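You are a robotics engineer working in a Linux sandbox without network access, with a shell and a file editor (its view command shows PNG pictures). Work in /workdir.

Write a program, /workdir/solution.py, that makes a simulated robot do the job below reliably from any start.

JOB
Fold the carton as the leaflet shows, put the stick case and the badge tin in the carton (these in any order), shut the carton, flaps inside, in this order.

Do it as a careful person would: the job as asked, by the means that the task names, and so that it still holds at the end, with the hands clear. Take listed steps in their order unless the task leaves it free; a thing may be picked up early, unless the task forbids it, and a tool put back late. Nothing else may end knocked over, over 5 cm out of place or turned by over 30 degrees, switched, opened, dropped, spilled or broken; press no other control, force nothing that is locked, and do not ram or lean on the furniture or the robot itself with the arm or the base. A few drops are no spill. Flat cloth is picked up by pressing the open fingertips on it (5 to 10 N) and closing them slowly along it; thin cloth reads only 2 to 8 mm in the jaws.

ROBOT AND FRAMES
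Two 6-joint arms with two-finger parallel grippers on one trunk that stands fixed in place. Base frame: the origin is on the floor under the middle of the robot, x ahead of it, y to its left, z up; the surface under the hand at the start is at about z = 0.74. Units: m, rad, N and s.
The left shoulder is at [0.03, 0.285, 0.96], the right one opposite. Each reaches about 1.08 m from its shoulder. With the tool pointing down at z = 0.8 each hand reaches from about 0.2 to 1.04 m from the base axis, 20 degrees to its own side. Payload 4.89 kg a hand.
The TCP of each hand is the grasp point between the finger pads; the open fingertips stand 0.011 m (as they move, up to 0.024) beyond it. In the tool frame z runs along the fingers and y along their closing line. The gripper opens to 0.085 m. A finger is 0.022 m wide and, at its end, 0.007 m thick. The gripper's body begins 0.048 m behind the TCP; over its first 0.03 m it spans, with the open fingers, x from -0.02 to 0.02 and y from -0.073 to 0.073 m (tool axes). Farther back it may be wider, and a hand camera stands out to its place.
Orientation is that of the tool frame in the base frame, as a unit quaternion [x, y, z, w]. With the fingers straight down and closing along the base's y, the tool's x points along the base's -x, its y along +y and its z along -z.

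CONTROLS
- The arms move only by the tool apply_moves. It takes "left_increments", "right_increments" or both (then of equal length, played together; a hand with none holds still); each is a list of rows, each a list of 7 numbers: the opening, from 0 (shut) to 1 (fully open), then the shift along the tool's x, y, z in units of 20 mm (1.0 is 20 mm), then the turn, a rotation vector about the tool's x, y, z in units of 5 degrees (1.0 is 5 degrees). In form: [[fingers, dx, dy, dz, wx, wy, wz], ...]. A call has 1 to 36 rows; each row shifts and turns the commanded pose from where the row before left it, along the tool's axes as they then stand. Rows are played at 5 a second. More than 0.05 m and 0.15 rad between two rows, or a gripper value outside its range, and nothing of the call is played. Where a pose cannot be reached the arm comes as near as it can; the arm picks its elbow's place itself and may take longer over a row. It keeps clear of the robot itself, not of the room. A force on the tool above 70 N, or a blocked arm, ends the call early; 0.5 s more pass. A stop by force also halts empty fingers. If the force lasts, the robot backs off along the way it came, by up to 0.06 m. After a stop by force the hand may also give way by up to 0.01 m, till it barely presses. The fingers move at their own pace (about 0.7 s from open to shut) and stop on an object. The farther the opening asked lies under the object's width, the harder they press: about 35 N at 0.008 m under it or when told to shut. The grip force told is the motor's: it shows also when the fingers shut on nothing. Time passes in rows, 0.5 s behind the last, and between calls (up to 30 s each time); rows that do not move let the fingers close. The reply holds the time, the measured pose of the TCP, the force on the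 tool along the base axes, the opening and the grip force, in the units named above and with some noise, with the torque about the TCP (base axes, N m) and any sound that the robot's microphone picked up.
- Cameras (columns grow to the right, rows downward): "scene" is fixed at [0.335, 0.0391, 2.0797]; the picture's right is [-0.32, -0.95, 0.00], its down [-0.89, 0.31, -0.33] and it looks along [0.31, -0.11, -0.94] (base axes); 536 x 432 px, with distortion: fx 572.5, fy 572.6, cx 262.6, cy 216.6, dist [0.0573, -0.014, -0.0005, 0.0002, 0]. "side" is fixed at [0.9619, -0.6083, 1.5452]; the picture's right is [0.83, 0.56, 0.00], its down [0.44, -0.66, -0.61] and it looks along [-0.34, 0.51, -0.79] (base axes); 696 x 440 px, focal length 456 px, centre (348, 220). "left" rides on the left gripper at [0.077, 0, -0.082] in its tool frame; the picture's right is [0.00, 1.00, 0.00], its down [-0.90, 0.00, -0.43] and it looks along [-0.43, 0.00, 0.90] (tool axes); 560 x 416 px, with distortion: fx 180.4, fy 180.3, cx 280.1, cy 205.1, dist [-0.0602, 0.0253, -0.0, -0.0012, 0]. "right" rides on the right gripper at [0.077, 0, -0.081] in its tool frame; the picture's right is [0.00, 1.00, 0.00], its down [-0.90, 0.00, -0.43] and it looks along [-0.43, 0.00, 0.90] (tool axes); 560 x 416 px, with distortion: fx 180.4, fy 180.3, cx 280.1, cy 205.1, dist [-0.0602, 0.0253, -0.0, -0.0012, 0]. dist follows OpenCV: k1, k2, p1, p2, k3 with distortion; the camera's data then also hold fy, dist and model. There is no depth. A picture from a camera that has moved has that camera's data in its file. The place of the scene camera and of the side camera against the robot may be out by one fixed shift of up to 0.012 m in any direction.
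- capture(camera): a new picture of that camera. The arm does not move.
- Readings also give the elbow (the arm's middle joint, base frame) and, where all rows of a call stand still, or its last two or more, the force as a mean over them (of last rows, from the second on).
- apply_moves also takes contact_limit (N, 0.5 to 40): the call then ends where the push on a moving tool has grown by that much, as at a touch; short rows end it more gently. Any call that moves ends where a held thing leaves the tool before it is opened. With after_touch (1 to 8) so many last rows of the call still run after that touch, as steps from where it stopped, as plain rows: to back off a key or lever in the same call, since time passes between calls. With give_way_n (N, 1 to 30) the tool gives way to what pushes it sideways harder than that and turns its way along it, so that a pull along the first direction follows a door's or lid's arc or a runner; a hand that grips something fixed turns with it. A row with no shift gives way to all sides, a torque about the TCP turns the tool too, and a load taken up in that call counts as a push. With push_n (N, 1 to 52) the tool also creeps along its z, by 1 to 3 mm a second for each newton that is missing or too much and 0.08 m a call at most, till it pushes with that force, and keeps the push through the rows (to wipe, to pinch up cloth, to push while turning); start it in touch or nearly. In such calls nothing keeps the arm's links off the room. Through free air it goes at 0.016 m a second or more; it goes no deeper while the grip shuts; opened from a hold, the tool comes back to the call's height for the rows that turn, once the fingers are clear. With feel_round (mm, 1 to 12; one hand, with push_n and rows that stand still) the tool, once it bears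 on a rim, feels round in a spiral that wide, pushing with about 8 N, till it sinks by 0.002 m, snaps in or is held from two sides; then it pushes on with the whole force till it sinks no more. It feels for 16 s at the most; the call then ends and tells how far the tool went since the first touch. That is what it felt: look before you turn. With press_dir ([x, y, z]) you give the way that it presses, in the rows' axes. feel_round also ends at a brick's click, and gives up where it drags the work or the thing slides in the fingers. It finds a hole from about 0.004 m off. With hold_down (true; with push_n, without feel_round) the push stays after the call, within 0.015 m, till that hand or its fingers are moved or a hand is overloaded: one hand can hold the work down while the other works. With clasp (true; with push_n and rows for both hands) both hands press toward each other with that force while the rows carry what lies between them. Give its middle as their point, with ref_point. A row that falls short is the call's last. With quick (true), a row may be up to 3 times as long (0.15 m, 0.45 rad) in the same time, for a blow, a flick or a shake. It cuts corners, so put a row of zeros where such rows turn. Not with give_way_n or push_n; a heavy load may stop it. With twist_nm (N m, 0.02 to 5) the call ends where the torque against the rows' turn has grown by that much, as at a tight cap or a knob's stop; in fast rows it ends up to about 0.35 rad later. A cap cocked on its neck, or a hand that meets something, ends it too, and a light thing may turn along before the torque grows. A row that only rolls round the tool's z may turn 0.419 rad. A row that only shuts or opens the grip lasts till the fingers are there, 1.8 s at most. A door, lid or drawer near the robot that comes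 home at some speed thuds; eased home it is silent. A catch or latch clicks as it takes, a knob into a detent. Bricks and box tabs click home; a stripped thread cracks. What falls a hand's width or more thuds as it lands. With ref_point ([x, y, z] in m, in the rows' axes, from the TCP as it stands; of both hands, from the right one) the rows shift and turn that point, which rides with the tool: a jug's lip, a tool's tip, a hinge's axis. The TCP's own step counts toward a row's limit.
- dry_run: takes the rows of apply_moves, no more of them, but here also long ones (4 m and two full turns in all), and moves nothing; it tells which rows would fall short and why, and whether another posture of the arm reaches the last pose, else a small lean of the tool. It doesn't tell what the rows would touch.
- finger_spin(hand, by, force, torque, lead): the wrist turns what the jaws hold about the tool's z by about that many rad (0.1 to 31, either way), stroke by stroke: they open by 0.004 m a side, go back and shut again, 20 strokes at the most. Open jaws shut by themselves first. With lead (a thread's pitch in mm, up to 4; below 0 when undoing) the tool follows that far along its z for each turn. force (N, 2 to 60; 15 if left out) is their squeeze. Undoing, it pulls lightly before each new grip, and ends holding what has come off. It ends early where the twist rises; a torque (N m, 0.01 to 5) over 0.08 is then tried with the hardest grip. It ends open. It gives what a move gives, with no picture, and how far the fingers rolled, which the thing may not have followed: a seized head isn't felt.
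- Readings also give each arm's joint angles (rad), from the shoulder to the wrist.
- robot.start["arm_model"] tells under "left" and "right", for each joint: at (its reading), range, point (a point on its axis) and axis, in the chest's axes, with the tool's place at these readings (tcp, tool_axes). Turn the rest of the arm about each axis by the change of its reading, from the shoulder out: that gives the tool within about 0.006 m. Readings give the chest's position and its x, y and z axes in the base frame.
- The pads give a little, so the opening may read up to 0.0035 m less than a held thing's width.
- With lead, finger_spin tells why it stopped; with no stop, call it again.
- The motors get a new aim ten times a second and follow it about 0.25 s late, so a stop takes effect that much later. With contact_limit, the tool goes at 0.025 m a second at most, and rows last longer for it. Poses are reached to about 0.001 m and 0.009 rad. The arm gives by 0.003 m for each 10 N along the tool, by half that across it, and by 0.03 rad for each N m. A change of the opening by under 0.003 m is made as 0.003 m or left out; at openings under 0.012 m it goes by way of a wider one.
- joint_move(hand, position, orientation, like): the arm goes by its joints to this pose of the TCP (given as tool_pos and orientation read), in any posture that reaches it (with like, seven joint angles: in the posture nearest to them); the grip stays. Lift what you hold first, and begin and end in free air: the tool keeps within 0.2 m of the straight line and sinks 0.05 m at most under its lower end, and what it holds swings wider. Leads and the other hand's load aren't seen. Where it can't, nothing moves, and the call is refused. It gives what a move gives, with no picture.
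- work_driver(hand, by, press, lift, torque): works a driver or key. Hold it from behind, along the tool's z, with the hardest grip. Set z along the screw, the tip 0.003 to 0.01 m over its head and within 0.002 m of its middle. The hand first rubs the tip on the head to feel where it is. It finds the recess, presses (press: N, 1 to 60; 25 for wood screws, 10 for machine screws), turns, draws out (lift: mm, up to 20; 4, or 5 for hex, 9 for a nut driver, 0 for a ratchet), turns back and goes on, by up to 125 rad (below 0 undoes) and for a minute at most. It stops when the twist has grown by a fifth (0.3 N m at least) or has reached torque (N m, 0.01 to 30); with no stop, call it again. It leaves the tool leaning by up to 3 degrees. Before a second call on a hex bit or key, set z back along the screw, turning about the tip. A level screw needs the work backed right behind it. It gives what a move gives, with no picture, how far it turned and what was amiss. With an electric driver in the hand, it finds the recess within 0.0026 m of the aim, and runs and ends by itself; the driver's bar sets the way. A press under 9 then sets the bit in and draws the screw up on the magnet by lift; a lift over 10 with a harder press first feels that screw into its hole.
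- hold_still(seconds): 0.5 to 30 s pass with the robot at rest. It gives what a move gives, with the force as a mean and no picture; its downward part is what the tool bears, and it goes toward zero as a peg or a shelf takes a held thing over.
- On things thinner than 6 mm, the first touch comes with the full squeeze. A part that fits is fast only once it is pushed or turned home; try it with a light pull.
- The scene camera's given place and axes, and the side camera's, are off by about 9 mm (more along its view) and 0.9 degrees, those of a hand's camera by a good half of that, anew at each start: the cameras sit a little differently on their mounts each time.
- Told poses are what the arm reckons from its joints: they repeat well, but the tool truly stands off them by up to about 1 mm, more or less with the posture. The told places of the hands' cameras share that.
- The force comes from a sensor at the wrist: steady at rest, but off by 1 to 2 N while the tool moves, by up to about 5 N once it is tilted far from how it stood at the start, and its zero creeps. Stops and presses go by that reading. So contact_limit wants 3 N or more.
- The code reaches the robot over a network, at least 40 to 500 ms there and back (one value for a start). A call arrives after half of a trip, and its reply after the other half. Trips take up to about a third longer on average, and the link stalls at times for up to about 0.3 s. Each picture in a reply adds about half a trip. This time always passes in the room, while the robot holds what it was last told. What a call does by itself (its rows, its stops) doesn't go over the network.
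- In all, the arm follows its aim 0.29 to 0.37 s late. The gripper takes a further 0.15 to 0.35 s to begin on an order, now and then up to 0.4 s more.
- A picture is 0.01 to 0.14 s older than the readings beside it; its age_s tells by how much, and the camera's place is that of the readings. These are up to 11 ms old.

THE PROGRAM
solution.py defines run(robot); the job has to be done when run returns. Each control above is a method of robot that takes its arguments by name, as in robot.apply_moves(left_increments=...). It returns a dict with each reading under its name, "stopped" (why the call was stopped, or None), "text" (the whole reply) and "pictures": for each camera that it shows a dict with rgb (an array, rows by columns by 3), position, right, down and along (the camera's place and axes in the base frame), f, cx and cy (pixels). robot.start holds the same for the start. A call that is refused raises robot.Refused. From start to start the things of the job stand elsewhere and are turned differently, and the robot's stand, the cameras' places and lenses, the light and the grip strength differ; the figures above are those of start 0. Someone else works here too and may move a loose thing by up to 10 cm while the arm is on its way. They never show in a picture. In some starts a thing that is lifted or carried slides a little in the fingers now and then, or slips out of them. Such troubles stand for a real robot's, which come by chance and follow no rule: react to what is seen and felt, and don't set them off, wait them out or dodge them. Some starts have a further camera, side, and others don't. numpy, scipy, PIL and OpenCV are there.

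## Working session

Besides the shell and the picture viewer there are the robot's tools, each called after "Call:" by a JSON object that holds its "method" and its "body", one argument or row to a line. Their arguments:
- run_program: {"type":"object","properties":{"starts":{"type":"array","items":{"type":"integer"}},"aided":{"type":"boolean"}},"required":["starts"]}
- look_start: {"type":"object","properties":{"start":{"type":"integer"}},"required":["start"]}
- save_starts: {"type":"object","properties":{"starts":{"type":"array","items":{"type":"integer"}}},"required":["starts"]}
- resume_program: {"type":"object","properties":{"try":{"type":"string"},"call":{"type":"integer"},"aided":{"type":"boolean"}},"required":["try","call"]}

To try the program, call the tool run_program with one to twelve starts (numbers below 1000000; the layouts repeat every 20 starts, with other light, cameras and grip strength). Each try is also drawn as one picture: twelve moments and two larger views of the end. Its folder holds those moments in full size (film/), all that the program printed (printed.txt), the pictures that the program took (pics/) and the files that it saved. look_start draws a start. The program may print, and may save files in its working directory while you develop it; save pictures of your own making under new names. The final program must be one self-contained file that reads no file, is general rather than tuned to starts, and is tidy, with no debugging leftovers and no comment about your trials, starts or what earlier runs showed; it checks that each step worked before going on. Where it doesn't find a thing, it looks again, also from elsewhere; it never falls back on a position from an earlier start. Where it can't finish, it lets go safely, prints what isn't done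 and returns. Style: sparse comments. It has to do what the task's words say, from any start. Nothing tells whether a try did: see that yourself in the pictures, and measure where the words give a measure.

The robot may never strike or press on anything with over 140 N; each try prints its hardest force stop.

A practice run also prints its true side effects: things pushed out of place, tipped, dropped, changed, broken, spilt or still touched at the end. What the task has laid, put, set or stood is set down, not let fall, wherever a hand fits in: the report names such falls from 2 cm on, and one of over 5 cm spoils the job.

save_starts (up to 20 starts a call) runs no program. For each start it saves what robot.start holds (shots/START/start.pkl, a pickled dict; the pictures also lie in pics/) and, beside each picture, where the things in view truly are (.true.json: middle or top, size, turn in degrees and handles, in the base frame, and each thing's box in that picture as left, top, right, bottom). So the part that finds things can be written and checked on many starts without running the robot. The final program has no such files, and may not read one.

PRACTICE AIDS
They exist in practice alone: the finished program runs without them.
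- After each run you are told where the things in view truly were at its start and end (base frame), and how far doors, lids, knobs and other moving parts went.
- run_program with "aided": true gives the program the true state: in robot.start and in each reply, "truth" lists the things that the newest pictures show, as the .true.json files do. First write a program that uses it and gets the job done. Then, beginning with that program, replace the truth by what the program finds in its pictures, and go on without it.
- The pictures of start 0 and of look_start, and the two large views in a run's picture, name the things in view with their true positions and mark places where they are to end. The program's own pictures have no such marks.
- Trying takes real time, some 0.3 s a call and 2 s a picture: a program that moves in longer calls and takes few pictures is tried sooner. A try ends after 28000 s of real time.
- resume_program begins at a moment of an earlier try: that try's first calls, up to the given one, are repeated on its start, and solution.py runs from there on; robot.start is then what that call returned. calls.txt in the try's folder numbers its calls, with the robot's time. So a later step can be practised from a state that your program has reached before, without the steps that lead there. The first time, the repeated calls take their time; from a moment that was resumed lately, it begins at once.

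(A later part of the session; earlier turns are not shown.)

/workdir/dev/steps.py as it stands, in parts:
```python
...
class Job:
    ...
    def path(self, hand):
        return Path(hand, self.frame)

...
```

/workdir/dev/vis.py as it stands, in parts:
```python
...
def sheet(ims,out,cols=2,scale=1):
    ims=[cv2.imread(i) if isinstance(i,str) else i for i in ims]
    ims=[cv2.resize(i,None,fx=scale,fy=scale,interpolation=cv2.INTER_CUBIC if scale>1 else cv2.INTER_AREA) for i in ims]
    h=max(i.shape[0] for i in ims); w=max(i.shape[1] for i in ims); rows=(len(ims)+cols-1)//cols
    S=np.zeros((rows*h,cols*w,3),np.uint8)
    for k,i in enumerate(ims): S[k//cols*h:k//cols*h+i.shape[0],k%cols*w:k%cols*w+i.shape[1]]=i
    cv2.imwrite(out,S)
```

```bash
cd /workdir; cat dev/steps.py; cat dev/aid.py; cat dev/x4.py; cat dev/x6.py
```

```text
class Pair:
    """Two open fingers side by side at a panel's edge; each is placed by its distance from the edge and its height."""

    def __init__(self, path, edge, out, camera, gap, first, lean=0):
        self.path, self.hand, self.gap, self.half = path, path.hand, gap, gap / 2 + 3.5
        self.edge, self.out, self.along = (np.array([*v, 0.0]) for v in (edge, out, first))
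        self.level = aim(camera, np.multiply(out, lean))
        self.sign = np.sign(self.level[:, 1] @ self.along)
        self.ref = np.array([-11 * np.sign(self.level[:, 0] @ self.out), 0, 0])

    def to(self, out1, z1, out2=None, z2=None, **how):
        if out2 is None:
            out2, z2 = out1, z1
        line = self.out * (out1 - out2) + UP * (z1 - z2)
        y = self.sign * unit(line + self.along * np.sqrt(4 * self.half ** 2 - line @ line))
        x = unit(self.level[:, 0] - y * (y @ self.level[:, 0]))
        middle = self.edge + self.out * (out1 + out2) / 2 + UP * (z1 + z2) / 2
        self.path.to(middle, np.column_stack([x, y, np.cross(x, y)]), self.gap, self.ref, **how)
        return self

    def tip(self, finger):
        """Measured distance and height of the first finger (1), the second (-1) or their middle (0)."""
        place = self.ref + (0, finger * self.sign * self.half, tip_reach(self.gap))
        offset = self.path.frame.local(self.hand.at + self.hand.axes @ place) - self.edge
        return np.array([offset @ self.out, offset[2]])


class Job:
    def __init__(self, robot):
        self.rig = Rig(robot)
        self.rig.read(robot.start)
        self.play = self.rig.play

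    def choose_hands(self):
        names = ("right", "left")[::self.frame.mirror]
        self.front_hand, self.lid_hand = (self.rig.hands[n] for n in names)

    def path(self, hand):
        return Path(hand, self.frame)

    def outward(self, hand):
        return 1 if hand is self.lid_hand else -1

    def park(self, hand):
        s = self.outward(hand)
        path = self.path(hand)
        path.height(max(path.point()[2], 110))
        return path.to((-20, 60 + s * 300, 170), aim((-1, 0)), 85)

    def pin(self, hand, u, v, gap=85, lean=40, force=30, z=3, above=110, brace=(0, 0), camera=-1):
        """Press the card down with the fingertips, the hand leaning to its own side."""
        s = self.outward(hand)
        R = aim((0, s * camera), (0, s * lean))
        low = corner(R, gap, -UP)
        path = self.path(hand)
        path.height(max(path.point()[2], above))
        path.to((u, v + s * 10, above), R, gap, low).to((u, v, z + 8), ref=low, speed=100)
        self.play(path.to((u, v, z + 2), ref=low, speed=25).wait(0.4))
        idle = hand.force
        self.play(path.to((u - force / 14, v, z - force / 2.3), ref=low, speed=25))
        self.play(path.by(((hand.force - idle) @ self.frame.axes + (*brace, 0)) * (1, 1, 0) / 2.8))

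    def unpin(self, hand, above=110):
        self.play(self.path(hand).by((0, 0, 25), speed=50).height(above))

    def pry(self, hand, edge, out, camera, gap, first, lift=6, push=3, above=90):
        """Get a finger beside a flat panel's edge and below it: the other finger raises it by friction first."""
        pair = Pair(self.path(hand), edge, out, camera, gap, first)
        pair.path.height(max(pair.path.point()[2], above))
        self.play(pair.to(9, above).to(9, 6).to(9, -2.5, speed=20))
        pair.edge[2] = pair.tip(0)[1]
        self.play(pair.to(9, -0.5, 16, 0, speed=25).to(-push, -0.5, 7 - push, 0, speed=20)); feel(self, hand, 'edge %.1f %s' % (pair.edge[2], pair.tip(1)))
        pair.edge += pair.out * pair.tip(1)[0]
        self.play(pair.to(-push, lift, 4, 0, speed=20)); feel(self, hand, 'lift')
        self.play(pair.to(-push, lift, -push, 0, speed=15).to(4, lift, -push, 0, speed=15).to(4, 8, -push - 1, 8, speed=15)); feel(self, hand, 'lift2')
        return pair

    def raise_panel(self, hand, hinge, out, length, camera, gap, first):
        pair = self.pry(hand, np.add(hinge, np.multiply(out, length)), out, camera, gap, first)
        for a, behind in ((30, 5), (40, 0), (50, 0)):
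            x = length * (cos(a) - 1) - 3.5
            pair.to(x + behind, length * sin(a) - 6, x, length * sin(a) - 6, speed=30)
        for a in (65, 78, 90):
            pair.to(length * (cos(a) - 1), length - 12, speed=40)
        return pair

    def fold(self, hand, hinge, out, length, camera, gap, first, angle, seconds):
        pair = self.raise_panel(hand, hinge, out, length, camera, gap, first)
        r = length - 12
        for a in [*range(102, angle, 12), angle]:
            pair.to(r * cos(a) + 1.5 * sin(a) - length, 1.5 + r * sin(a) - 1.5 * cos(a), speed=35)
        self.play(pair); feel(self, hand, 'fold')
        self.rig.hold(seconds)
        for a in [*range(angle - 15, 90, -15)]:
            pair.to(r * cos(a) - length + 2, 3 + r * sin(a), speed=50)
        return pair.to(22 - length, r, speed=50).path

    def sweep_ear(self, hand, side, end, angle=140, seconds=6, radius=38):
        """Swing an ear of a standing side inward; the finger leans away so that it pushes low."""
        path = self.path(hand)
        path.height(max(path.point()[2], 90))

        def to(a, z, **how):
            along = np.array([-side * sin(a), end * cos(a), 0])
            normal = np.array([side * cos(a), end * sin(a), 0])
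            R = aim((-1, 0), normal[:2] * 12)
            clear = 1.5 + (corners(0) @ R.T @ normal).max()
            path.to(np.array([side * 83, end * 73.2, z]) + along * radius + normal * clear, R, 0, **how)

        to(-35, 90)
        to(-35, 12, speed=100)
        for a in [*range(-15, angle, 15), angle]:
            to(a, np.interp(a, (0, 90), (12, 20)), speed=50)
        self.play(path); feel(self, hand, 'ear')
        self.rig.hold(seconds)
        for a in range(angle - 20, 55, -20):
            to(a, 20, speed=80)
        self.play(path.height(90))

    def raise_front(self):
        pair = self.raise_panel(self.front_hand, (0, -76.5), (0, -1), 99.5, (0, -1), 30, (1, 0))
        self.play(pair.to(-112, 86, speed=30)); feel(self, self.front_hand, 'front')
        self.rig.hold(3)
        return pair.to(-40, 75, speed=60).path

    def roll_front(self):
        hand = self.front_hand
        path = self.path(hand)
        side = np.sign(aim((-1, 0))[1, 1])

        def inner_tip(v, z, lean, gap, **how):
            path.to((0, v, z), aim((-1, 0), (0, -lean)), gap, (0, side * gap / 2, 0), **how)

        inner_tip(-185, 95, 20, 50)
        inner_tip(-185, 45, 20, 50)
        for a in (40, 55, 70, 85):
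            inner_tip(-88 - 99 * cos(a), 99 * sin(a) - 16, 20, 50, speed=60)
        for a in (-60, -40, -20, 0):
            inner_tip(-76 + 30 * cos(a), 53 - 30 * sin(a), 20, 50, speed=35)
        self.play(path); feel(self, hand, 'level')
        for a, r in ((0, 27), (15, 30), (30, 34), (45, 38), (60, 42)):
            v, z = -69.7 + r * cos(a) + 1.5 * sin(a), 49.6 - r * sin(a) + 1.5 * cos(a)
            lean = 20 - 23 * a / 60
            inner_tip(v, z, lean, (v + 78) / cos(lean) + (2 if lean < 0 else 0), speed=15)
            self.play(path)
        feel(self, hand, a); peek(self, 'rolled', set=False)
        self.play(path.to((0, -68, 16), gap=20, rows=3).wait(0.6)); feel(self, hand, 'half'); peek(self, 'half', set=False)
        self.play(path.to((0, -74, 16), gap=0).wait(1)); feel(self, hand, 'pinch'); peek(self, 'pinched', set=False)
        self.play(path.to(gap=40).wait(1).height(90))

    def raise_back(self, seconds=10):
        """Take the lid by its near wing and stand the back wall up."""
        hand = self.lid_hand
        path = self.path(hand)

        def grip(wall, lid, gap=0, back=0, **how):
            R = aim((0, -1), (0, 50 - lid))
            crease = np.array([-77.5, 76.5 + 48.1 * cos(wall), 1.5 + 48.1 * sin(wall)])
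            path.to(crease + turn((1, 0, 0), lid) @ (0, 50, 18) - R[:, 2] * back, R, gap, **how)

        path.height(max(path.point()[2], 90))
        grip(0, 0, 36, 100)
        grip(0, 0, 36, speed=80)
        self.play(path.to(gap=0).wait(1)); feel(self, hand, 'wing')
        for a in range(6, 91, 6):
            grip(a, min(a, 78), speed=40, spin=25)
        self.play(path); feel(self, hand, 'lifted'); peek(self, 'lifted', set=False)
        self.rig.hold(seconds)
        for a in range(84, 53, -6):
            grip(a, min(a, 78), speed=40, spin=25)
        path.to(gap=36).wait(1)
        grip(54, 54, 36, 100)
        self.play(path)

    def raise_lid(self):
        path = self.path(self.lid_hand)
        path.height(max(path.point()[2], 220)).to((0, 260, 220), aim((-1, 0), (0, 30)), 0)
        path.to((0, 235, 110), aim((-1, 0), (0, 50)))
        for wall, lid, r in ((52, 50, 125), (57, 60, 115), (62, 70, 100), (68, 80, 80), (75, 90, 60), (90, 95, 55)):
            R = aim((-1, 0), (0, 50))
            normal = np.array([0, sin(lid), -cos(lid)])
            path.to(np.array([0, 76.5 + 48 * cos(wall) + r * cos(lid), 1.5 + 48 * sin(wall) + r * sin(lid)]) + normal * 1.5, R, 0, corner(R, 0, -normal), speed=60)
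        self.play(path); feel(self, self.lid_hand, 'lid up')
        return path

    def hold_tray(self, force=15):
        path = self.path(self.front_hand)
        path.height(max(path.point()[2], 100)).to((0, -82, 100), aim((0, -1), (0, -20)), 85).to((0, -82, 58), speed=80)
        self.play(path.to((0, -82, 49.5 - force / 2.3), speed=20)); feel(self, self.front_hand, 'hold')

    def lower_lid(self, path, angles, r=50):
        for a in angles:
            R = aim((-1, 0), (0, 50 - a / 4))
            normal = np.array([0, cos(a), sin(a)])
            path.to(np.array([0, 76.5 - r * sin(a), 49.6 + r * cos(a)]) + normal * 1.5, R, 0, corner(R, 0, -normal), speed=40)
        self.play(path); feel(self, self.lid_hand, a)


np.set_printoptions(precision=1, suppress=True, linewidth=200)
PIV = {'carton left side': (-81.5, 0), 'carton right side': (81.5, 0), 'carton front wall': (0, -76.5), 'carton back wall': (0, 76.5)}
LIDPIV = {'carton lid': (0, 124.6), 'carton lid flap': (0, 267.6), 'carton left lid wing': (-77, 196.3), 'carton right lid wing': (77, 196.3)}
SHORT = {'left side': 'sl', 'right side': 'sr', 'left front ear': 'efl', 'right front ear': 'efr', 'left back ear': 'ebl', 'right back ear': 'ebr', 'front wall': 'fw', 'wall top': 'top', 'inner wall': 'in', 'back wall': 'bw', 'lid': 'lid', 'lid flap': 'flap', 'left lid wing': 'wl', 'right lid wing': 'wr'}
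def truth(job, cams=('scene',)):
    T = {}
    for c in cams:
        for t in job.rig.robot.capture(camera=c).get('truth') or []: T[t['name']] = t
    return T
def true_frame(T):
    a = [(0, 0)]; b = [T['carton']['centre'][:2]]
    flat = all(abs(T.get(n, {}).get('now', 0)) < 2 for n in ('carton back wall', 'carton lid')) and all(T[n]['centre'][2] < 0.745 for n in ('carton lid',) if n in T)
    for n, q in {**PIV, **(LIDPIV if flat else {})}.items():
        if n in T: a.append(q); b.append(T[n]['pivot'][:2])
    a = np.array(a, float); b = np.array(b) * 1000; y0 = T['carton']['yaw']
    def f(x): return np.r_[(a @ turn(UP, x[2])[:2, :2].T + x[:2] - b).ravel(), (x[2] - y0)]
    x = least_squares(f, [*b[0], y0]).x
    if abs(y0) > 90: return Frame((x[0], x[1], 740), (x[2] % 360) - 180, -1)
    return Frame((x[0], x[1], 740), x[2], 1)
def peek(job, tag='', cams=('scene', 'side'), set=True):
    T = truth(job, cams)
    last = job.__dict__.setdefault('last', {})
    new = {n: T[n]['now'] for n in ['carton ' + k for k in SHORT] if n in T and abs(T[n]['now'] - last.get(n, 0)) > 1.2}
    last.update(new)
    ang = ' '.join('%s=%.0f' % (SHORT[n[7:]], a) for n, a in new.items())
    if 'carton' in T:
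        f = true_frame(T); job.true = f
        if set: job.frame = f
        print('[%s] t=%.0f' % (tag, job.rig.reply['clock']), ang, '| at', f.origin[:2], round(f.yaw, 1), 'tilt', T['carton']['tilt'])
    else: print('[%s] no carton' % tag, ang)
    return T
def feel(job, hand, tag=''):
    o = [h for h in job.rig.hands.values() if h is not hand][0]
    print('   ', tag, hand.name[0], 'F', hand.force @ job.frame.axes, 'err', (hand.at - hand.p) @ job.frame.axes, 'w %.1f' % hand.width, 'other %.0f' % o.force[2])
def capsules(gap):
    t = tip_reach(gap); h = gap / 2; f = gap / 85
    knee = (57 + 11 * f, -62 - 26 * f); C = []
    for s in (-1, 1):
        for x in (-6, 6):
            C += [((x, s * (h + 5), t - 5), (x, s * (h + 5), t - 40), 6), ((x, s * (h + 24), t - 52), (x, s * knee[0], knee[1]), 8), ((x, s * knee[0], knee[1]), (x, s * 30, -85), 8), ((x, s * (h + 6), t - 46), (x, s * (h + 24), t - 52), 8)]
        for x in (-13, 13): C += [((x, s * (h + 6), t - 46), (x, s * 13, -72), 7)]
    C += [((0, -15, -72), (0, 15, -72), 26), ((0, 0, -110), (0, 0, -270), 41), ((-44, 0, -95), (-44, 0, -110), 23), ((85, 0, -98), (85, 0, -98), 22), ((35, 0, -122), (75, 0, -103), 10)]
    return C
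def cloud(gap):
    P = []
    for a, b, r in capsules(gap):
        a, b = np.array(a, float), np.array(b, float); n = int(np.linalg.norm(b - a) / max(r * 0.7, 5)) + 2
        P += [(*(a + (b - a) * k), r) for k in np.linspace(0, 1, n)]
    return np.array(P)
import functools
cloud = functools.lru_cache(None)(cloud)
def body(p, R, gap):
    c = cloud(round(gap / 5) * 5); return c[:, :3] @ R.T + p, c[:, 3]
def clearance(a, b):
    (A, ra), (B, rb) = body(*a), body(*b)
    return (np.linalg.norm(A[:, None] - B[None], axis=2) - ra[:, None] - rb[None]).min()
_play = Rig.send
def checked(self, paths, o):
    n = max(len(p.rows) for p in paths); rows = {h: [(h.p, h.R, h.gap)] for h in self.hands.values()}
    for p in paths:
        if p.rows: rows[p.hand] = p.rows
    a, b = rows.values()
    d = [clearance(a[min(k, len(a) - 1)], b[min(k, len(b) - 1)]) for k in range(0, n)]
    if min(d) < 10:
        print('    CLEAR %.0f at row %d/%d' % (min(d), np.argmin(d), n))
        if min(d) < -4: raise Failed('hands would collide')
    return _play(self, paths, o)
Rig.send = checked
_read = Rig.read
def heard(self, reply):
    _read(self, reply)
    extra = {k: v for k, v in reply.items() if not re.match('left|right|chest|stopped|text|clock|pictures|arm_model|truth', k)}
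    if extra: print('    HEARD', extra)
Rig.read = heard
def run(robot):
    j=Job(robot); peek(j,'start'); j.choose_hands(); F,L=j.front_hand,j.lid_hand
    j.play(j.park(F),j.park(L))
    R=aim((-1,0))
    j.play(j.path(L).to((0,50,60),R,85).to((0,50,10)).to((0,50,-3),speed=25))
    goal=Frame((665,-40*j.frame.mirror,740),-6,j.frame.mirror)
    j.play(Path(L,goal).to((0,50,-3),R,speed=40,spin=10))
    j.frame=goal; j.unpin(L); peek(j,'dragged')
    for s,a in ((-1,153),(1,153)):
        j.pin(L,-s*12,52,gap=36,force=45,brace=(s*3,0)); feel(j,L,'pin')
        p=j.fold(F,(s*81.5,-30),(s,0),48.3,(-1,0),36,(0,-1),a,10); peek(j,'held',set=False); j.play(p.height(90)); peek(j,'side')
    j.sweep_ear(F,1,-1); peek(j,'ear'); j.sweep_ear(F,-1,-1); peek(j,'ear')
    p=j.raise_front(); peek(j,'held',set=False); j.play(p.height(95)); peek(j,'front')
    j.roll_front(); peek(j,'end')
def run(robot):
    j=Job(robot); peek(j,'start'); j.choose_hands(); F,L=j.front_hand,j.lid_hand
    j.pin(F,25,0,gap=36,lean=25,force=35); peek(j,'pinned')
    j.raise_back(); peek(j,'rest'); j.unpin(F); j.hold_tray(); peek(j,'held')
    path=j.raise_lid(); peek(j,'up',set=False)
    for A in ((10,20,30),(40,),(50,),(60,),(70,),(80,),(90,),(100,)):
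        j.lower_lid(path,A); peek(j,'',set=False)
    j.rig.hold(10); j.play(path.by((0,0,10),speed=10).height(130)); peek(j,'released'); j.unpin(F); j.rig.hold(20); peek(j,'end')
```

```bash
cd /workdir; ls pics runs runs/032* runs/030*/film; cat dev/fake.py; cat dev/kin.py; cat dev/vis.py
```

```text
pics:
a.png
leaf.png
scenes0.png
scenes1.png
t.png

runs:
002_start3
003_start3
004_start3
005_start3
006_start3
007_start3
008_start3
009_start3
010_start3
011_start3
012_start3
013_start3
014_start14
015_start13
015_start16
015_start3
016_start3
017_start3
018_start3
019_start3
020_start3
021_start3
022_start3
023_start3
024_start3
025_start3
026_start3
027_start3
028_start3
029_start3
030_start3
031_start3
032_start3

runs/030_start3/film:
00_136s.png
01_155s.png
02_174s.png
03_191s.png
04_210s.png
05_227s.png
06_249s.png
07_280s.png
08_283s.png
09_314s.png
10_328s.png
11_343s.png

runs/032_start3:
calls.txt
film
film.png
pics
printed.txt
solution.py
import sys, pickle, glob, json, importlib.util, numpy as np
from scipy.spatial.transform import Rotation as Rot
sys.path.insert(0,'/workdir/dev'); from kin import Kin
class Fake:
    class Refused(Exception): pass
    def __init__(s,n):
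        s.start=pickle.load(open(f'/workdir/shots/{n}/start.pkl','rb')); s.r=dict(s.start); s.n=n; s.first=True; s.calls=0
        s.kin={h:Kin(s.start['arm_model'][h]) for h in('left','right')}; s.q={h:s.kin[h].at for h in s.kin}
    def apply_moves(s,**k):
        s.first=False; s.calls+=1; r=dict(s.r,stopped=None); n=0
        for h in('left','right'):
            rows=k.get(h+'_increments')
            if not rows: continue
            n=len(rows); assert n<=36
            p=np.array(r[h+'_tool_pos']); R=Rot.from_quat(r[h+'_orientation']).as_matrix(); bad=0
            for w in rows:
                assert np.linalg.norm(w[1:4])*.02<=.05 and np.radians(np.linalg.norm(w[4:])*5)<=.15,w
                p=p+R@np.array(w[1:4])*.02; R=R@Rot.from_rotvec(np.radians(np.array(w[4:])*5)).as_matrix()
                s.q[h],e=s.kin[h].ik(p,R,s.q[h]); bad=max(bad,e)
            if bad>1e-3 or s.q[h][2]<0.3 or abs(np.sin(s.q[h][4]))<.25: print('    REACH',h,round(bad*1000),p.round(3),s.q[h].round(1))
            r[h+'_tool_pos']=p; r[h+'_orientation']=Rot.from_matrix(R).as_quat(); r[h+'_grip_width']=w[0]*.085
        r['clock']+=n/5+.8; s.r=r; return r
    def hold_still(s,seconds): s.r['clock']+=seconds; return s.r
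    def capture(s,camera):
        if not s.first: return {'truth':[], 'pictures':{camera:s.start['pictures'][camera]}}
        T=json.load(open(glob.glob(f'/workdir/shots/{s.n}/pics/*{camera}.true.json')[0]))
        return {'truth':T if isinstance(T,list) else T.get('things',T),'pictures':{camera:s.start['pictures'][camera]}}
if __name__=='__main__':
    sp=importlib.util.spec_from_file_location('sol','/workdir/solution.py'); m=importlib.util.module_from_spec(sp); sp.loader.exec_module(m)
    m.feel=lambda *a,**k:None
    for n in sys.argv[1:]: f=Fake(int(n)); m.run(f); print('calls',f.calls,'t',f.r['clock'])
import numpy as np
from scipy.spatial.transform import Rotation as Rot
class Kin:
    def __init__(s,m,chest=(0,0,0.96)):
        k=[0,1,3,4,5,6]
        s.at=np.array(m['at'])[k]; s.rng=np.array(m['range'])[k]
        s.pt=np.array(m['point'])[k]+chest; s.ax=np.array(m['axis'])[k]; s.ax/=np.linalg.norm(s.ax,axis=1)[:,None]
        s.tcp=np.array(m['tcp'])+chest; s.R=Rot.from_matrix(np.array(m['tool_axes']).T).as_matrix()
    def fk(s,q):
        R=np.eye(3); t=np.zeros(3); P=[];A=[]
        for p,a,d in zip(s.pt,s.ax,q-s.at):
            P.append(R@p+t); A.append(R@a)
            K=np.array([[0,-a[2],a[1]],[a[2],0,-a[0]],[-a[1],a[0],0]]); Q=np.eye(3)+np.sin(d)*K+(1-np.cos(d))*K@K
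            t=t+R@(p-Q@p); R=R@Q
        return R@s.tcp+t,R@s.R,np.array(P),np.array(A)
    def ik(s,p,R,q=None):
        q=(s.at if q is None else q).copy()
        for _ in range(60):
            x,X,P,A=s.fk(q); e=np.r_[p-x,0.3*Rot.from_matrix(R@X.T).as_rotvec()]
            if np.linalg.norm(e)<1e-4: break
            J=np.vstack([np.cross(A,x-P).T,0.3*A.T]); d=np.linalg.solve(J.T@J+1e-4*np.eye(6),J.T@e)
            q=np.clip(q+d*min(1,0.3/np.abs(d).max()),s.rng[:,0],s.rng[:,1])
        return q,np.linalg.norm(e)
import numpy as np, cv2, json, glob
def load(path):
    d=json.load(open(path.replace('.png','.json'))); d['rgb']=cv2.imread(path)[:,:,::-1].copy(); return d
def project(pic,P):
    d=np.asarray(P,float)-np.array(pic['position'])
    z=d@np.array(pic['along']); x=d@np.array(pic['right'])/z; y=d@np.array(pic['down'])/z
    k1,k2,p1,p2,k3=pic.get('dist',[0]*5); r=x*x+y*y; s=1+k1*r+k2*r*r+k3*r**3
    u=x*s+2*p1*x*y+p2*(r+2*x*x); v=y*s+p1*(r+2*y*y)+2*p2*x*y
    return np.stack([pic['f']*u+pic['cx'],pic.get('fy',pic['f'])*v+pic['cy']],-1)
def rectify(pic,c,C,ur,vr,res,z=0.0025):
    U,V=np.meshgrid(np.arange(ur[0],ur[1],res),np.arange(vr[1],vr[0],-res))
    P=c+np.stack([U,V,U*0+z],-1)@C.T
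    m=project(pic,P).astype(np.float32)
    return cv2.remap(pic['rgb'],m[...,0],m[...,1],cv2.INTER_CUBIC)
def sheet(ims,out,cols=2,scale=1):
    ims=[cv2.imread(i) if isinstance(i,str) else i for i in ims]
    ims=[cv2.resize(i,None,fx=scale,fy=scale,interpolation=cv2.INTER_CUBIC if scale>1 else cv2.INTER_AREA) for i in ims]
    h=max(i.shape[0] for i in ims); w=max(i.shape[1] for i in ims); rows=(len(ims)+cols-1)//cols
    S=np.zeros((rows*h,cols*w,3),np.uint8)
    for k,i in enumerate(ims): S[k//cols*h:k//cols*h+i.shape[0],k%cols*w:k%cols*w+i.shape[1]]=i
    cv2.imwrite(out,S)
```

View /workdir/start0/pics/000_side.png

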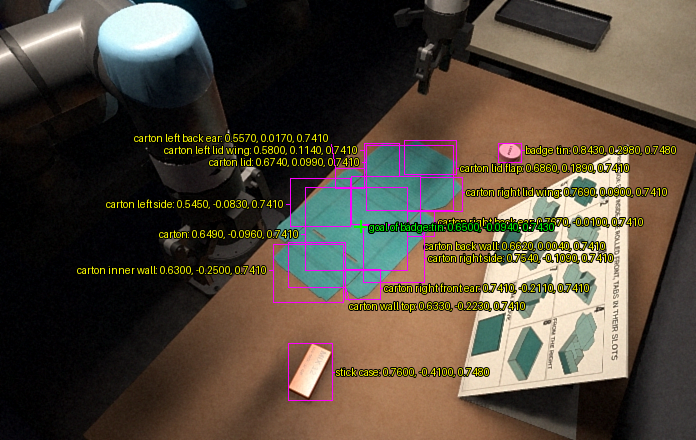

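View /workdir/pics/leaf.png

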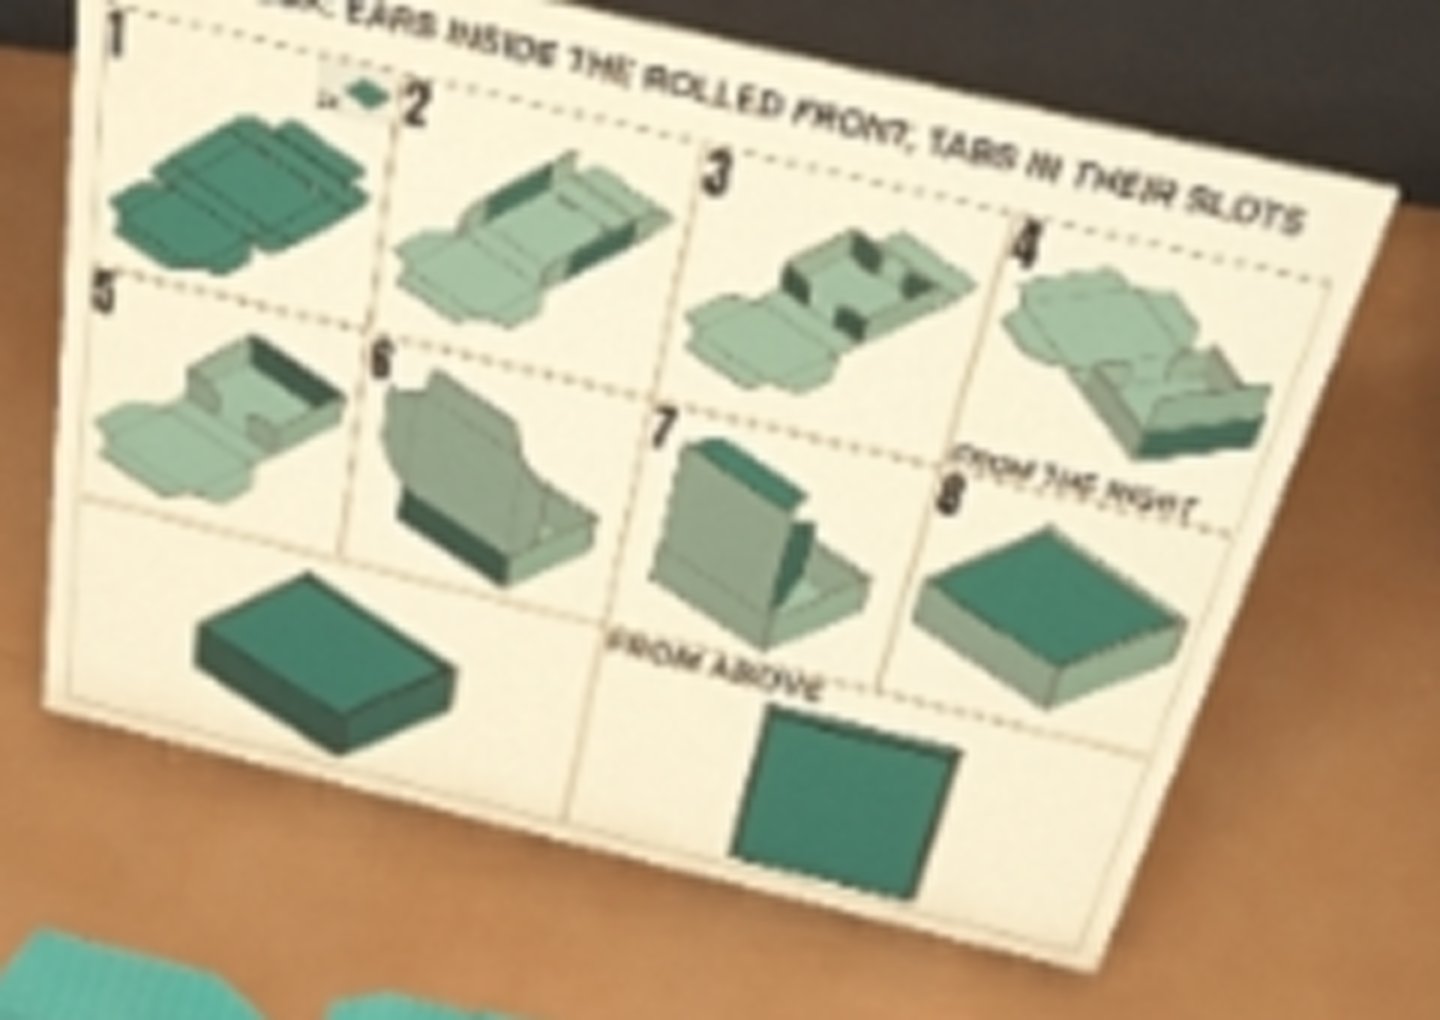

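```bash
cd /workdir; cat runs/030_start3/printed.txt | tail -50; cat runs/031_start3/printed.txt; cat runs/032_start3/printed.txt
```

```text
[start] t=162 sl=89 sr=89 efl=90 efr=90 ebl=-13 ebr=-12 fw=90 top=77 in=102 | at [684.8  -4.6] 1.2 tilt 0
SHORT left [-1.6 -3.9  4.3] [ 0.7 -0.2  0. ]
    HEARD {'heard': 'click, click'}
[pressed] t=177 sl=89 sr=89 efl=90 efr=90 ebl=-13 ebr=-12 fw=90 top=90 in=89 | at [683.8  -4.7] 1.3 tilt 0
    ear l F [ 1.   0.4 -0.7] err [-0.8  0.3  0.3] w 0.0 other 26
    ear l F [-0.1  0.4  0.9] err [-0.6  0.8 -0.6] w 0.0 other 27
[ears] t=210 sl=89 sr=89 efl=90 efr=90 ebl=81 ebr=80 fw=90 top=90 in=89 | at [684.4  -4.9] 1.2 tilt 0
[free] t=215 sl=89 sr=89 efl=90 efr=90 ebl=81 ebr=80 fw=89 top=90 in=89 | at [683.6  -5.3] 1.2 tilt 0
    edge -0.7 [0.6 0.1] l F [0.6 8.3 1.4] err [0.5 3.2 0.7] w 49.9 other 37
    lift l F [1.3 6.3 0.7] err [0.5 2.2 0.4] w 49.9 other 37
    lift2 l F [ 0.6  6.1 -2.6] err [-0.2  2.2 -1.4] w 49.5 other 37
    fold l F [1.3 1.4 3.4] err [0.  0.1 1.2] w 49.9 other 37
[held] t=246 sl=89 sr=89 ebl=81 ebr=80 fw=89 top=90 in=89 flap=172 | at [683.6  -5.4] 1.2 tilt 0
[flap] t=249 sl=89 sr=89 ebl=81 ebr=80 fw=89 top=90 in=89 flap=103 | at [683.6  -5.4] 1.2 tilt 0
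    edge -0.2 [3.3 0.3] l F [-13.2   1.6   3.3] err [-5.8  0.7  0.9] w 35.1 other 33
    lift l F [-2.8  1.9 -0.4] err [-2.6  0.3 -0. ] w 34.7 other 33
    lift2 l F [-7.3 -0.7 -2.3] err [-3.1 -0.1 -0.7] w 34.7 other 33
    fold l F [-1.6 -0.3  5.1] err [-0.4  0.6  3.4] w 35.1 other 31
[held] t=280 sl=89 sr=89 efr=90 ebl=81 ebr=80 top=90 in=89 flap=103 wl=133 | at [683.5  -6.7] -0.5 tilt 0
[wing] t=283 sl=89 sr=89 efr=90 ebl=81 ebr=80 top=90 in=89 flap=103 wl=78 | at [683.4  -6.7] -0.5 tilt 0
    CLEAR 7 at row 3/16
    edge -0.5 [-0.6  0.2] l F [ 8.7 -0.3 -0.5] err [2.1 0.6 0.9] w 34.7 other 36
    lift l F [ 7.7  0.9 -1.4] err [2.1 0.9 0.3] w 34.7 other 36
    lift2 l F [ 9.5 -1.8 -2.6] err [ 1.6  0.5 -0.5] w 34.7 other 36
    fold l F [ 1.4 -0.2  5.7] err [0.2 0.2 3. ] w 35.1 other 35
[held] t=314 sl=89 sr=89 efl=90 ebl=81 ebr=80 top=90 in=89 flap=103 wl=78 wr=145 | at [681.8  -6.9] -0.1 tilt 0
[wing] t=317 sl=89 sr=89 efl=90 ebl=81 ebr=80 top=90 in=89 flap=103 wl=78 wr=86 | at [681.8  -6.9] -0.1 tilt 0
[pinned] t=328 sl=89 sr=89 efl=90 efr=90 ebl=81 ebr=80 fw=89 top=91 in=88 flap=103 wl=78 | at [680.8 -14.3] -0.0 tilt 0
    edge -0.7 [-1.6  0.5] l F [ 0.2  0.  -0.2] err [-0.7  0.3  1.1] w 50.3 other 1
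    lift l F [-0.3 -0.5  0.3] err [-0.1  0.1  1.1] w 50.3 other 1
    lift2 l F [ 0.3 -0.5 -0.3] err [-0.4  0.2  1.4] w 50.3 other 1
    lid up l F [ 0.   0.  -0.3] err [0.  0.2 1.1] w 50.3 other 1
[up] t=343 sl=89 sr=89 efl=90 efr=90 ebl=81 ebr=80 fw=89 top=91 in=88 wr=86 | at [680.4 -17.9] -0.2 tilt 0
[start] t=317 sl=89 sr=89 efl=90 ebl=81 ebr=80 top=90 in=89 flap=103 wl=78 wr=86 | at [681.8  -6.9] -0.1 tilt 0
[free] t=322 sl=89 sr=89 efl=90 ebl=81 ebr=80 top=90 in=89 flap=103 wl=78 wr=86 | at [680.6  -7.5] 0.2 tilt 0
    hold r F [ 0.   0.2 13.2] err [-1.6 -0.2  5.2] w 85.4 other -0
[pinned] t=326 sl=89 sr=89 efl=90 efr=90 ebl=81 ebr=80 fw=89 top=90 in=89 flap=103 wl=78 | at [680.6  -7.5] 0.2 tilt 0
    edge -0.5 [-0.8  0.7] l F [ 0.1  3.3 -0.1] err [-0.   1.1  1.3] w 49.9 other 13
    lift l F [ 0.1  1.8 -0.3] err [0.4 1.5 1.3] w 49.9 other 13
    lift2 l F [-0.3  5.1 -0.5] err [-0.6  1.6  1.3] w 49.9 other 13
    lid up l F [-0.2 -0.1 -0.4] err [-0.4  0.6  0.5] w 49.9 other 13
[up] t=342 sl=89 sr=89 efl=90 efr=90 ebl=81 ebr=80 fw=90 top=90 in=89 lid=25 wr=86 | at [680.6  -8.8] 0.2 tilt 0
    40 l F [ 0.4 -0.6  0.3] err [-0.9  0.9  0.6] w 49.9 other 13
[] t=345 sl=89 sr=89 efl=90 efr=90 ebl=81 ebr=80 fw=90 top=90 in=89 lid=25 wr=86 | at [680.6  -8.6] 0.3 tilt 0
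    60 l F [-0.1 -0.7  1. ] err [-0.6  1.   0.9] w 49.9 other 13
[] t=347 sl=89 sr=89 efl=90 efr=90 ebl=81 ebr=80 fw=90 top=90 in=89 lid=25 wr=86 | at [680.6  -8.6] 0.3 tilt 0
    70 l F [-0.3 -0.4  0.5] err [-1.   0.9  0.7] w 49.9 other 13
[] t=349 sl=89 sr=89 efl=90 efr=90 ebl=81 ebr=80 fw=90 top=90 in=89 lid=25 wr=86 | at [680.6  -8.6] 0.3 tilt 0
    75 l F [-0.2 -0.3  0.8] err [-0.9  0.8  1.6] w 49.9 other 13
[] t=350 sl=89 sr=89 efl=90 efr=90 ebl=81 ebr=80 fw=90 top=90 in=89 lid=25 wr=86 | at [680.6  -8.6] 0.3 tilt 0
    CLEAR 9 at row 1/2
    80 l F [-0.2 -0.9  1.3] err [-1.2  0.5  1.2] w 49.9 other 13
[] t=351 sl=89 sr=89 efl=90 efr=90 ebl=81 ebr=80 fw=90 top=90 in=89 lid=25 wr=86 | at [680.6  -8.6] 0.3 tilt 0
    CLEAR 7 at row 1/2
    85 l F [-0.1 -0.7  1.3] err [-0.9  0.4  1.3] w 49.9 other 13
[] t=352 sl=89 sr=89 efl=90 efr=90 ebl=81 ebr=80 fw=90 top=90 in=89 lid=25 wr=86 | at [680.6  -8.6] 0.3 tilt 0
    CLEAR 6 at row 1/2
    90 l F [-0.2 -0.6  1.4] err [-1.1  1.   1. ] w 49.9 other 13
[] t=354 sl=89 sr=89 efl=90 efr=90 ebl=81 ebr=80 fw=90 top=90 in=89 lid=25 wr=86 | at [680.6  -8.6] 0.3 tilt 0
    CLEAR 4 at row 0/1
    93 l F [-0.2 -0.6  1.5] err [-1.2  0.9  1.3] w 49.9 other 13
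[] t=355 sl=89 sr=89 efl=90 efr=90 ebl=81 ebr=80 fw=90 top=90 in=89 lid=25 wr=86 | at [680.6  -8.6] 0.3 tilt 0
    CLEAR 5 at row 0/8
[released] t=368 sl=89 sr=89 efl=90 efr=90 ebl=81 ebr=80 fw=90 top=90 in=89 lid=25 wr=86 | at [680.6  -8.4] 0.3 tilt 0
    CLEAR 9 at row 4/5
[end] t=390 sl=89 sr=89 efl=90 efr=90 ebl=81 ebr=80 fw=89 top=90 in=89 lid=25 wr=86 | at [680.6  -8.2] 0.2 tilt 0
[start] t=326 sl=89 sr=89 ebl=81 ebr=80 fw=89 top=90 in=89 flap=103 wl=78 wr=86 | at [680.6  -7.5] 0.2 tilt 0
    flap l F [-0.1 -0.5  0.3] err [-0.2 -0.1 -0.4] w 2.7 other 13
    lifted l F [-0.5  1.7 -1.4] err [ 1.2 -0.1 -0.3] w 2.7 other 13
[lifted] t=335 bw=21 lid=35 flap=70 | at [681.3  -9.1] 0.1 tilt 1
[rest] t=342 bw=6 lid=14 flap=84 | at [680.8  -8.8] 0.0 tilt 0
    lid up l F [0.3 0.2 0.5] err [ 1.3  0.4 -0.7] w 0.0 other 12
[up] t=352 bw=22 lid=82 | at [680.8  -7.2] 0.0 tilt 3
    40 l F [ 0.1 -0.2  0.7] err [ 1.8  0.3 -0.7] w 0.0 other 12
[] t=356 bw=5 lid=34 flap=87 | at [680.7  -6.9] -0.1 tilt 0
    60 l F [-0.2 -0.2  1.5] err [ 1.7  0.4 -0.7] w 0.0 other 12
[] t=358  | at [680.7  -6.9] -0.1 tilt 0
    CLEAR 6 at row 3/4
    70 l F [-0.1  0.1  1. ] err [ 2.4 -0.5 -0.6] w 0.0 other 13
[] t=360  | at [680.7  -6.9] -0.1 tilt 0
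    CLEAR 1 at row 1/2
    75 l F [-0.  -0.6  1.6] err [ 2.  -0.1 -0.8] w 0.0 other 13
[] t=361  | at [680.7  -6.9] -0.1 tilt 0
    CLEAR -3 at row 1/2
    80 l F [-0.3 -0.7  0.9] err [ 1.5 -0.2 -0.8] w 0.0 other 12
[] t=362  | at [680.7  -6.9] -0.1 tilt 0
    CLEAR -5 at row 1/2
Traceback (most recent call last):
  File "solution.py", line 481, in run
    j.lower_lid(path,A); peek(j,'',set=False)
    ~~~~~~~~~~~^^^^^^^^
  File "solution.py", line 398, in lower_lid
    self.play(path); feel(self, self.lid_hand, a)
    ~~~~~~~~~^^^^^^
  File "solution.py", line 175, in play
    stopped = self.send(paths, options)
  File "solution.py", line 466, in checked
    if min(d) < -4: raise Failed('hands would collide')
                    ^^^^^^^^^^^^^^^^^^^^^^^^^^^^^^^^^^^
<run_path>.Failed: hands would collide
```

```bash
cd /workdir; sed -i 's/j.pin(F,25,0,gap=36,lean=25,force=35)/j.pin(F,25,0,gap=36,lean=22,force=35,camera=1)/' dev/x6.py; ./mk x6.py; python3 dev/fake.py 3 2>&1 | tail -30
```

```text
[start] t=0  | at [708.2  62.7] 8.0 tilt 0
[pinned] no carton 
[lifted] no carton 
[rest] no carton 
[held] no carton 
[up] no carton 
[] no carton 
[] no carton 
[] no carton 
[] no carton 
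[] no carton 
[] no carton 
[] no carton 
[] no carton 
[released] no carton 
[end] no carton 
calls 20 t 95.40000000000002
```

Call:
{"method": "resume_program", "body": {
  "try": "031_start3",
  "call": 142,
  "aided": true
}}

```text
start 3: the program ran to its end; ended at 423 s after 56 calls; force stops 3, the hardest at 80 N; side effects: promo lid is still touched; picture: runs/033_start3/film.png
truly, at the start (base frame, m): carton middle [0.708, 0.063, 0.741], turned 8.0 degrees; stick case middle [0.636, -0.277, 0.748], turned -82.0 degrees; carton inside top [0.708, 0.064, 0.743], turned 8.0 degrees; badge tin middle [0.768, 0.457, 0.748], turned -68.0 degrees; carton lid flap middle [0.668, 0.347, 0.741], turned to 0.0 degrees (shut 90.0, open 0.0); carton lid middle [0.681, 0.257, 0.741], turned to 0.0 degrees (shut 90.0, open 0.0); carton left lid wing middle [0.586, 0.247, 0.741], turned to 0.0 degrees (shut 90.0, open 0.0); carton right lid wing middle [0.775, 0.273, 0.741], turned to 0.0 degrees (shut 90.0, open 0.0); carton inner wall middle [0.729, -0.091, 0.741], turned to 0.0 degrees (shut 90.0, open 0.0); carton left front ear middle [0.618, -0.053, 0.741], turned to -0.0 degrees (shut 90.0, open 0.0); carton wall top middle [0.726, -0.064, 0.741], turned to -0.0 degrees (shut 90.0, open 0.0); carton front wall middle [0.722, -0.037, 0.741], turned to -0.0 degrees (shut 90.0, open 0.0); carton back wall middle [0.694, 0.162, 0.741], turned to -0.0 degrees (shut 90.0, open 0.0); carton left back ear middle [0.59, 0.147, 0.741], turned to 0.0 degrees (shut 90.0, open 0.0); carton right back ear middle [0.799, 0.176, 0.741], turned to 0.0 degrees (shut 90.0, open 0.0); carton right front ear middle [0.827, -0.024, 0.741], turned to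 -0.0 degrees (shut 90.0, open 0.0)
truly, at the end (base frame, m): carton middle [0.688, -0.06, 0.741], turned -1.0 degrees; stick case middle [0.636, -0.277, 0.748], turned -82.0 degrees; carton inside top [0.688, -0.059, 0.743], turned -1.0 degrees; badge tin middle [0.768, 0.457, 0.748], turned -68.0 degrees; carton lid middle [0.688, 0.026, 0.847], turned to 56.4 degrees (shut 90.0, open 0.0); carton lid flap middle [0.688, -0.011, 0.906], turned to 103.3 degrees (shut 90.0, open 0.0); carton wall top middle [0.687, -0.134, 0.79], turned to 87.3 degrees (shut 90.0, open 0.0); carton right lid wing middle [0.767, 0.007, 0.845], turned to 86.1 degrees (shut 90.0, open 0.0); carton inner wall middle [0.687, -0.13, 0.766], turned to 91.8 degrees (shut 90.0, open 0.0); carton front wall middle [0.687, -0.137, 0.766], turned to 89.4 degrees (shut 90.0, open 0.0); carton left lid wing middle [0.603, 0.011, 0.845], turned to 62.8 degrees (shut 90.0, open 0.0); carton left side middle [0.606, -0.06, 0.766], turned to 89.1 degrees (shut 90.0, open 0.0); carton back wall middle [0.688, 0.032, 0.76], turned to 50.3 degrees (shut 90.0, open 0.0); carton right side middle [0.769, -0.061, 0.766], turned to 89.1 degrees (shut 90.0, open 0.0); carton right back ear middle [0.743, 0.011, 0.766], turned to 93.7 degrees (shut 90.0, open 0.0); carton left back ear middle [0.633, 0.015, 0.766], turned to 86.3 degrees (shut 90.0, open 0.0)
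truly, parts that move: carton lid flap turns from 90 (shut) to 0 (open) degrees: 0 at the start, 0 to 103.5 on the way, 103.3 at the end; carton lid turns from 90 (shut) to 0 (open) degrees: 0 at the start, -8.5 to 83.3 on the way, 56.4 at the end; carton left lid wing turns from 90 (shut) to 0 (open) degrees: 0 at the start, 0 to 90.7 on the way, 62.8 at the end; carton right lid wing turns from 90 (shut) to 0 (open) degrees: 0 at the start, 0 to 88.5 on the way, 86.1 at the end; carton inner wall turns from 90 (shut) to 0 (open) degrees: 0 at the start, 0 to 91.8 on the way, 91.8 at the end; carton left front ear turns from 90 (shut) to 0 (open) degrees: -0 at the start, -0 to -0 on the way, -0 at the end; carton wall top turns from 90 (shut) to 0 (open) degrees: -0 at the start, -0 to 90.4 on the way, 87.3 at the end; carton front wall turns from 90 (shut) to 0 (open) degrees: -0 at the start, -0 to 90.7 on the way, 89.4 at the end
[start] t=322 sl=89 sr=89 ebl=81 ebr=80 top=90 in=89 flap=103 wl=78 wr=86 | at [680.6  -7.5] 0.2 tilt 0
[pinned] t=329  | at [680.6  -7.5] 0.2 tilt 0
    wing l F [-0.3 -1.5  1.8] err [ 0.2 -0.9  0.3] w 2.7 other 29
    lifted l F [-1.1  4.5 -3.7] err [ 1.   0.9 -0.7] w 2.7 other 29
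[lifted] t=343 ebl=89 ebr=89 in=92 bw=87 lid=-8 wl=91 | at [680.8  -7.6] 0.2 tilt 0
[rest] t=359 ebl=85 ebr=85 fw=89 top=87 bw=41 lid=0 wl=78 | at [681.4  -8. ] 0.2 tilt 0
    hold r F [-1.9 -0.5 14. ] err [-0.1  0.2  5.4] w 85.4 other -0
[held] t=365  | at [680.4  -8. ] 0.2 tilt 0
    lid up l F [-0.2 -0.3  2.6] err [-0.4  0.6 -0.1] w 0.0 other 14
[up] t=374 bw=47 lid=68 | at [681.2 -11.2] -0.0 tilt 0
    30 l F [-1.5 23.7 16. ] err [2.1 9.5 6.8] w 0.0 other 14
[] t=376 ebl=86 ebr=89 fw=91 bw=52 lid=67 wl=76 | at [682.6 -17.6] -0.3 tilt 0
    40 l F [-1.9 31.2 26.8] err [ 2.8 12.2 11.6] w 0.0 other 14
[] t=377 bw=53 wl=74 | at [683.4 -20.6] -0.3 tilt 0
    50 l F [-4.2 35.  38.6] err [ 3.8 13.9 17.5] w 0.0 other 14
[] t=378 lid=66 wl=71 | at [683.7 -23.9] -0.8 tilt 0
    60 l F [ 0.5 36.2 28.9] err [ 3.9 14.6 13.9] w 0.0 other 16
[] t=380 ebr=138 bw=62 lid=63 wl=65 | at [684.8 -30.2] -0.8 tilt 0
    70 l F [-3.1 36.7 45.4] err [ 4.1 14.1 21.7] w 0.0 other 17
[] t=382 ebl=88 ebr=146 bw=65 lid=62 wl=63 | at [684.7 -30.9] -0.8 tilt 0
    HEARD {'stops so far': '1, the hardest at 72 N'}
STOP stopped in row 2 (left hand): the force on the tool passed its limit a
    80 l F [-3.1  4.1  6.6] err [0. 0. 0.] w 0.0 other 6
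[] t=383 ebr=151 bw=68 lid=60 wl=61 | at [685.6 -31.4] -1.1 tilt 0
    HEARD {'stops so far': '2, the hardest at 78 N'}
STOP stopped in row 6 (left hand): the force on the tool passed its limit a
    90 l F [-1.5  3.1  4.8] err [0. 0. 0.] w 0.0 other 5
[] t=385 ebr=156 bw=70 wl=59 | at [686.7 -33.6] -1.0 tilt 0
    HEARD {'stops so far': '3, the hardest at 80 N'}
STOP stopped in row 7 (left hand): the force on the tool passed its limit a
    100 l F [-1.9  2.1  3.6] err [0. 0. 0.] w 0.0 other 4
[] t=387 ebr=163 fw=90 bw=72 lid=59 wl=56 | at [687.2 -37. ] -1.5 tilt 0
    HEARD {'stops so far': '3, the hardest at 80 N'}
    HEARD {'stops so far': '3, the hardest at 80 N'}
[released] t=400 ebr=94 bw=60 lid=57 wl=63 | at [687.3 -36.9] -1.5 tilt 0
    HEARD {'stops so far': '3, the hardest at 80 N'}
    HEARD {'stops so far': '3, the hardest at 80 N'}
[end] t=422 ebl=86 bw=50 | at [687.6 -60.4] -0.4 tilt 0
```

```bash
cd /workdir; ls runs/033_start3/film; python3 -c "
import sys; sys.path.insert(0,'dev'); from vis import *
import glob
f=sorted(glob.glob('runs/033_start3/pics/*side.png')); print(len(f), cv2.imread(f[0]).shape)
ims=[cv2.imread(x) for x in f]
sheet([i[60:330,230:520] for i in [ims[k] for k in (2,3,5,6,8,10,13,14)]],'pics/t.png',cols=4,scale=1.4)
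"
```

```text
00_314s.png
01_329s.png
02_343s.png
03_365s.png
04_376s.png
05_377s.png
06_380s.png
07_382s.png
08_385s.png
09_400s.png
10_422s.png
11_423s.png
16 (440, 696, 3)
```

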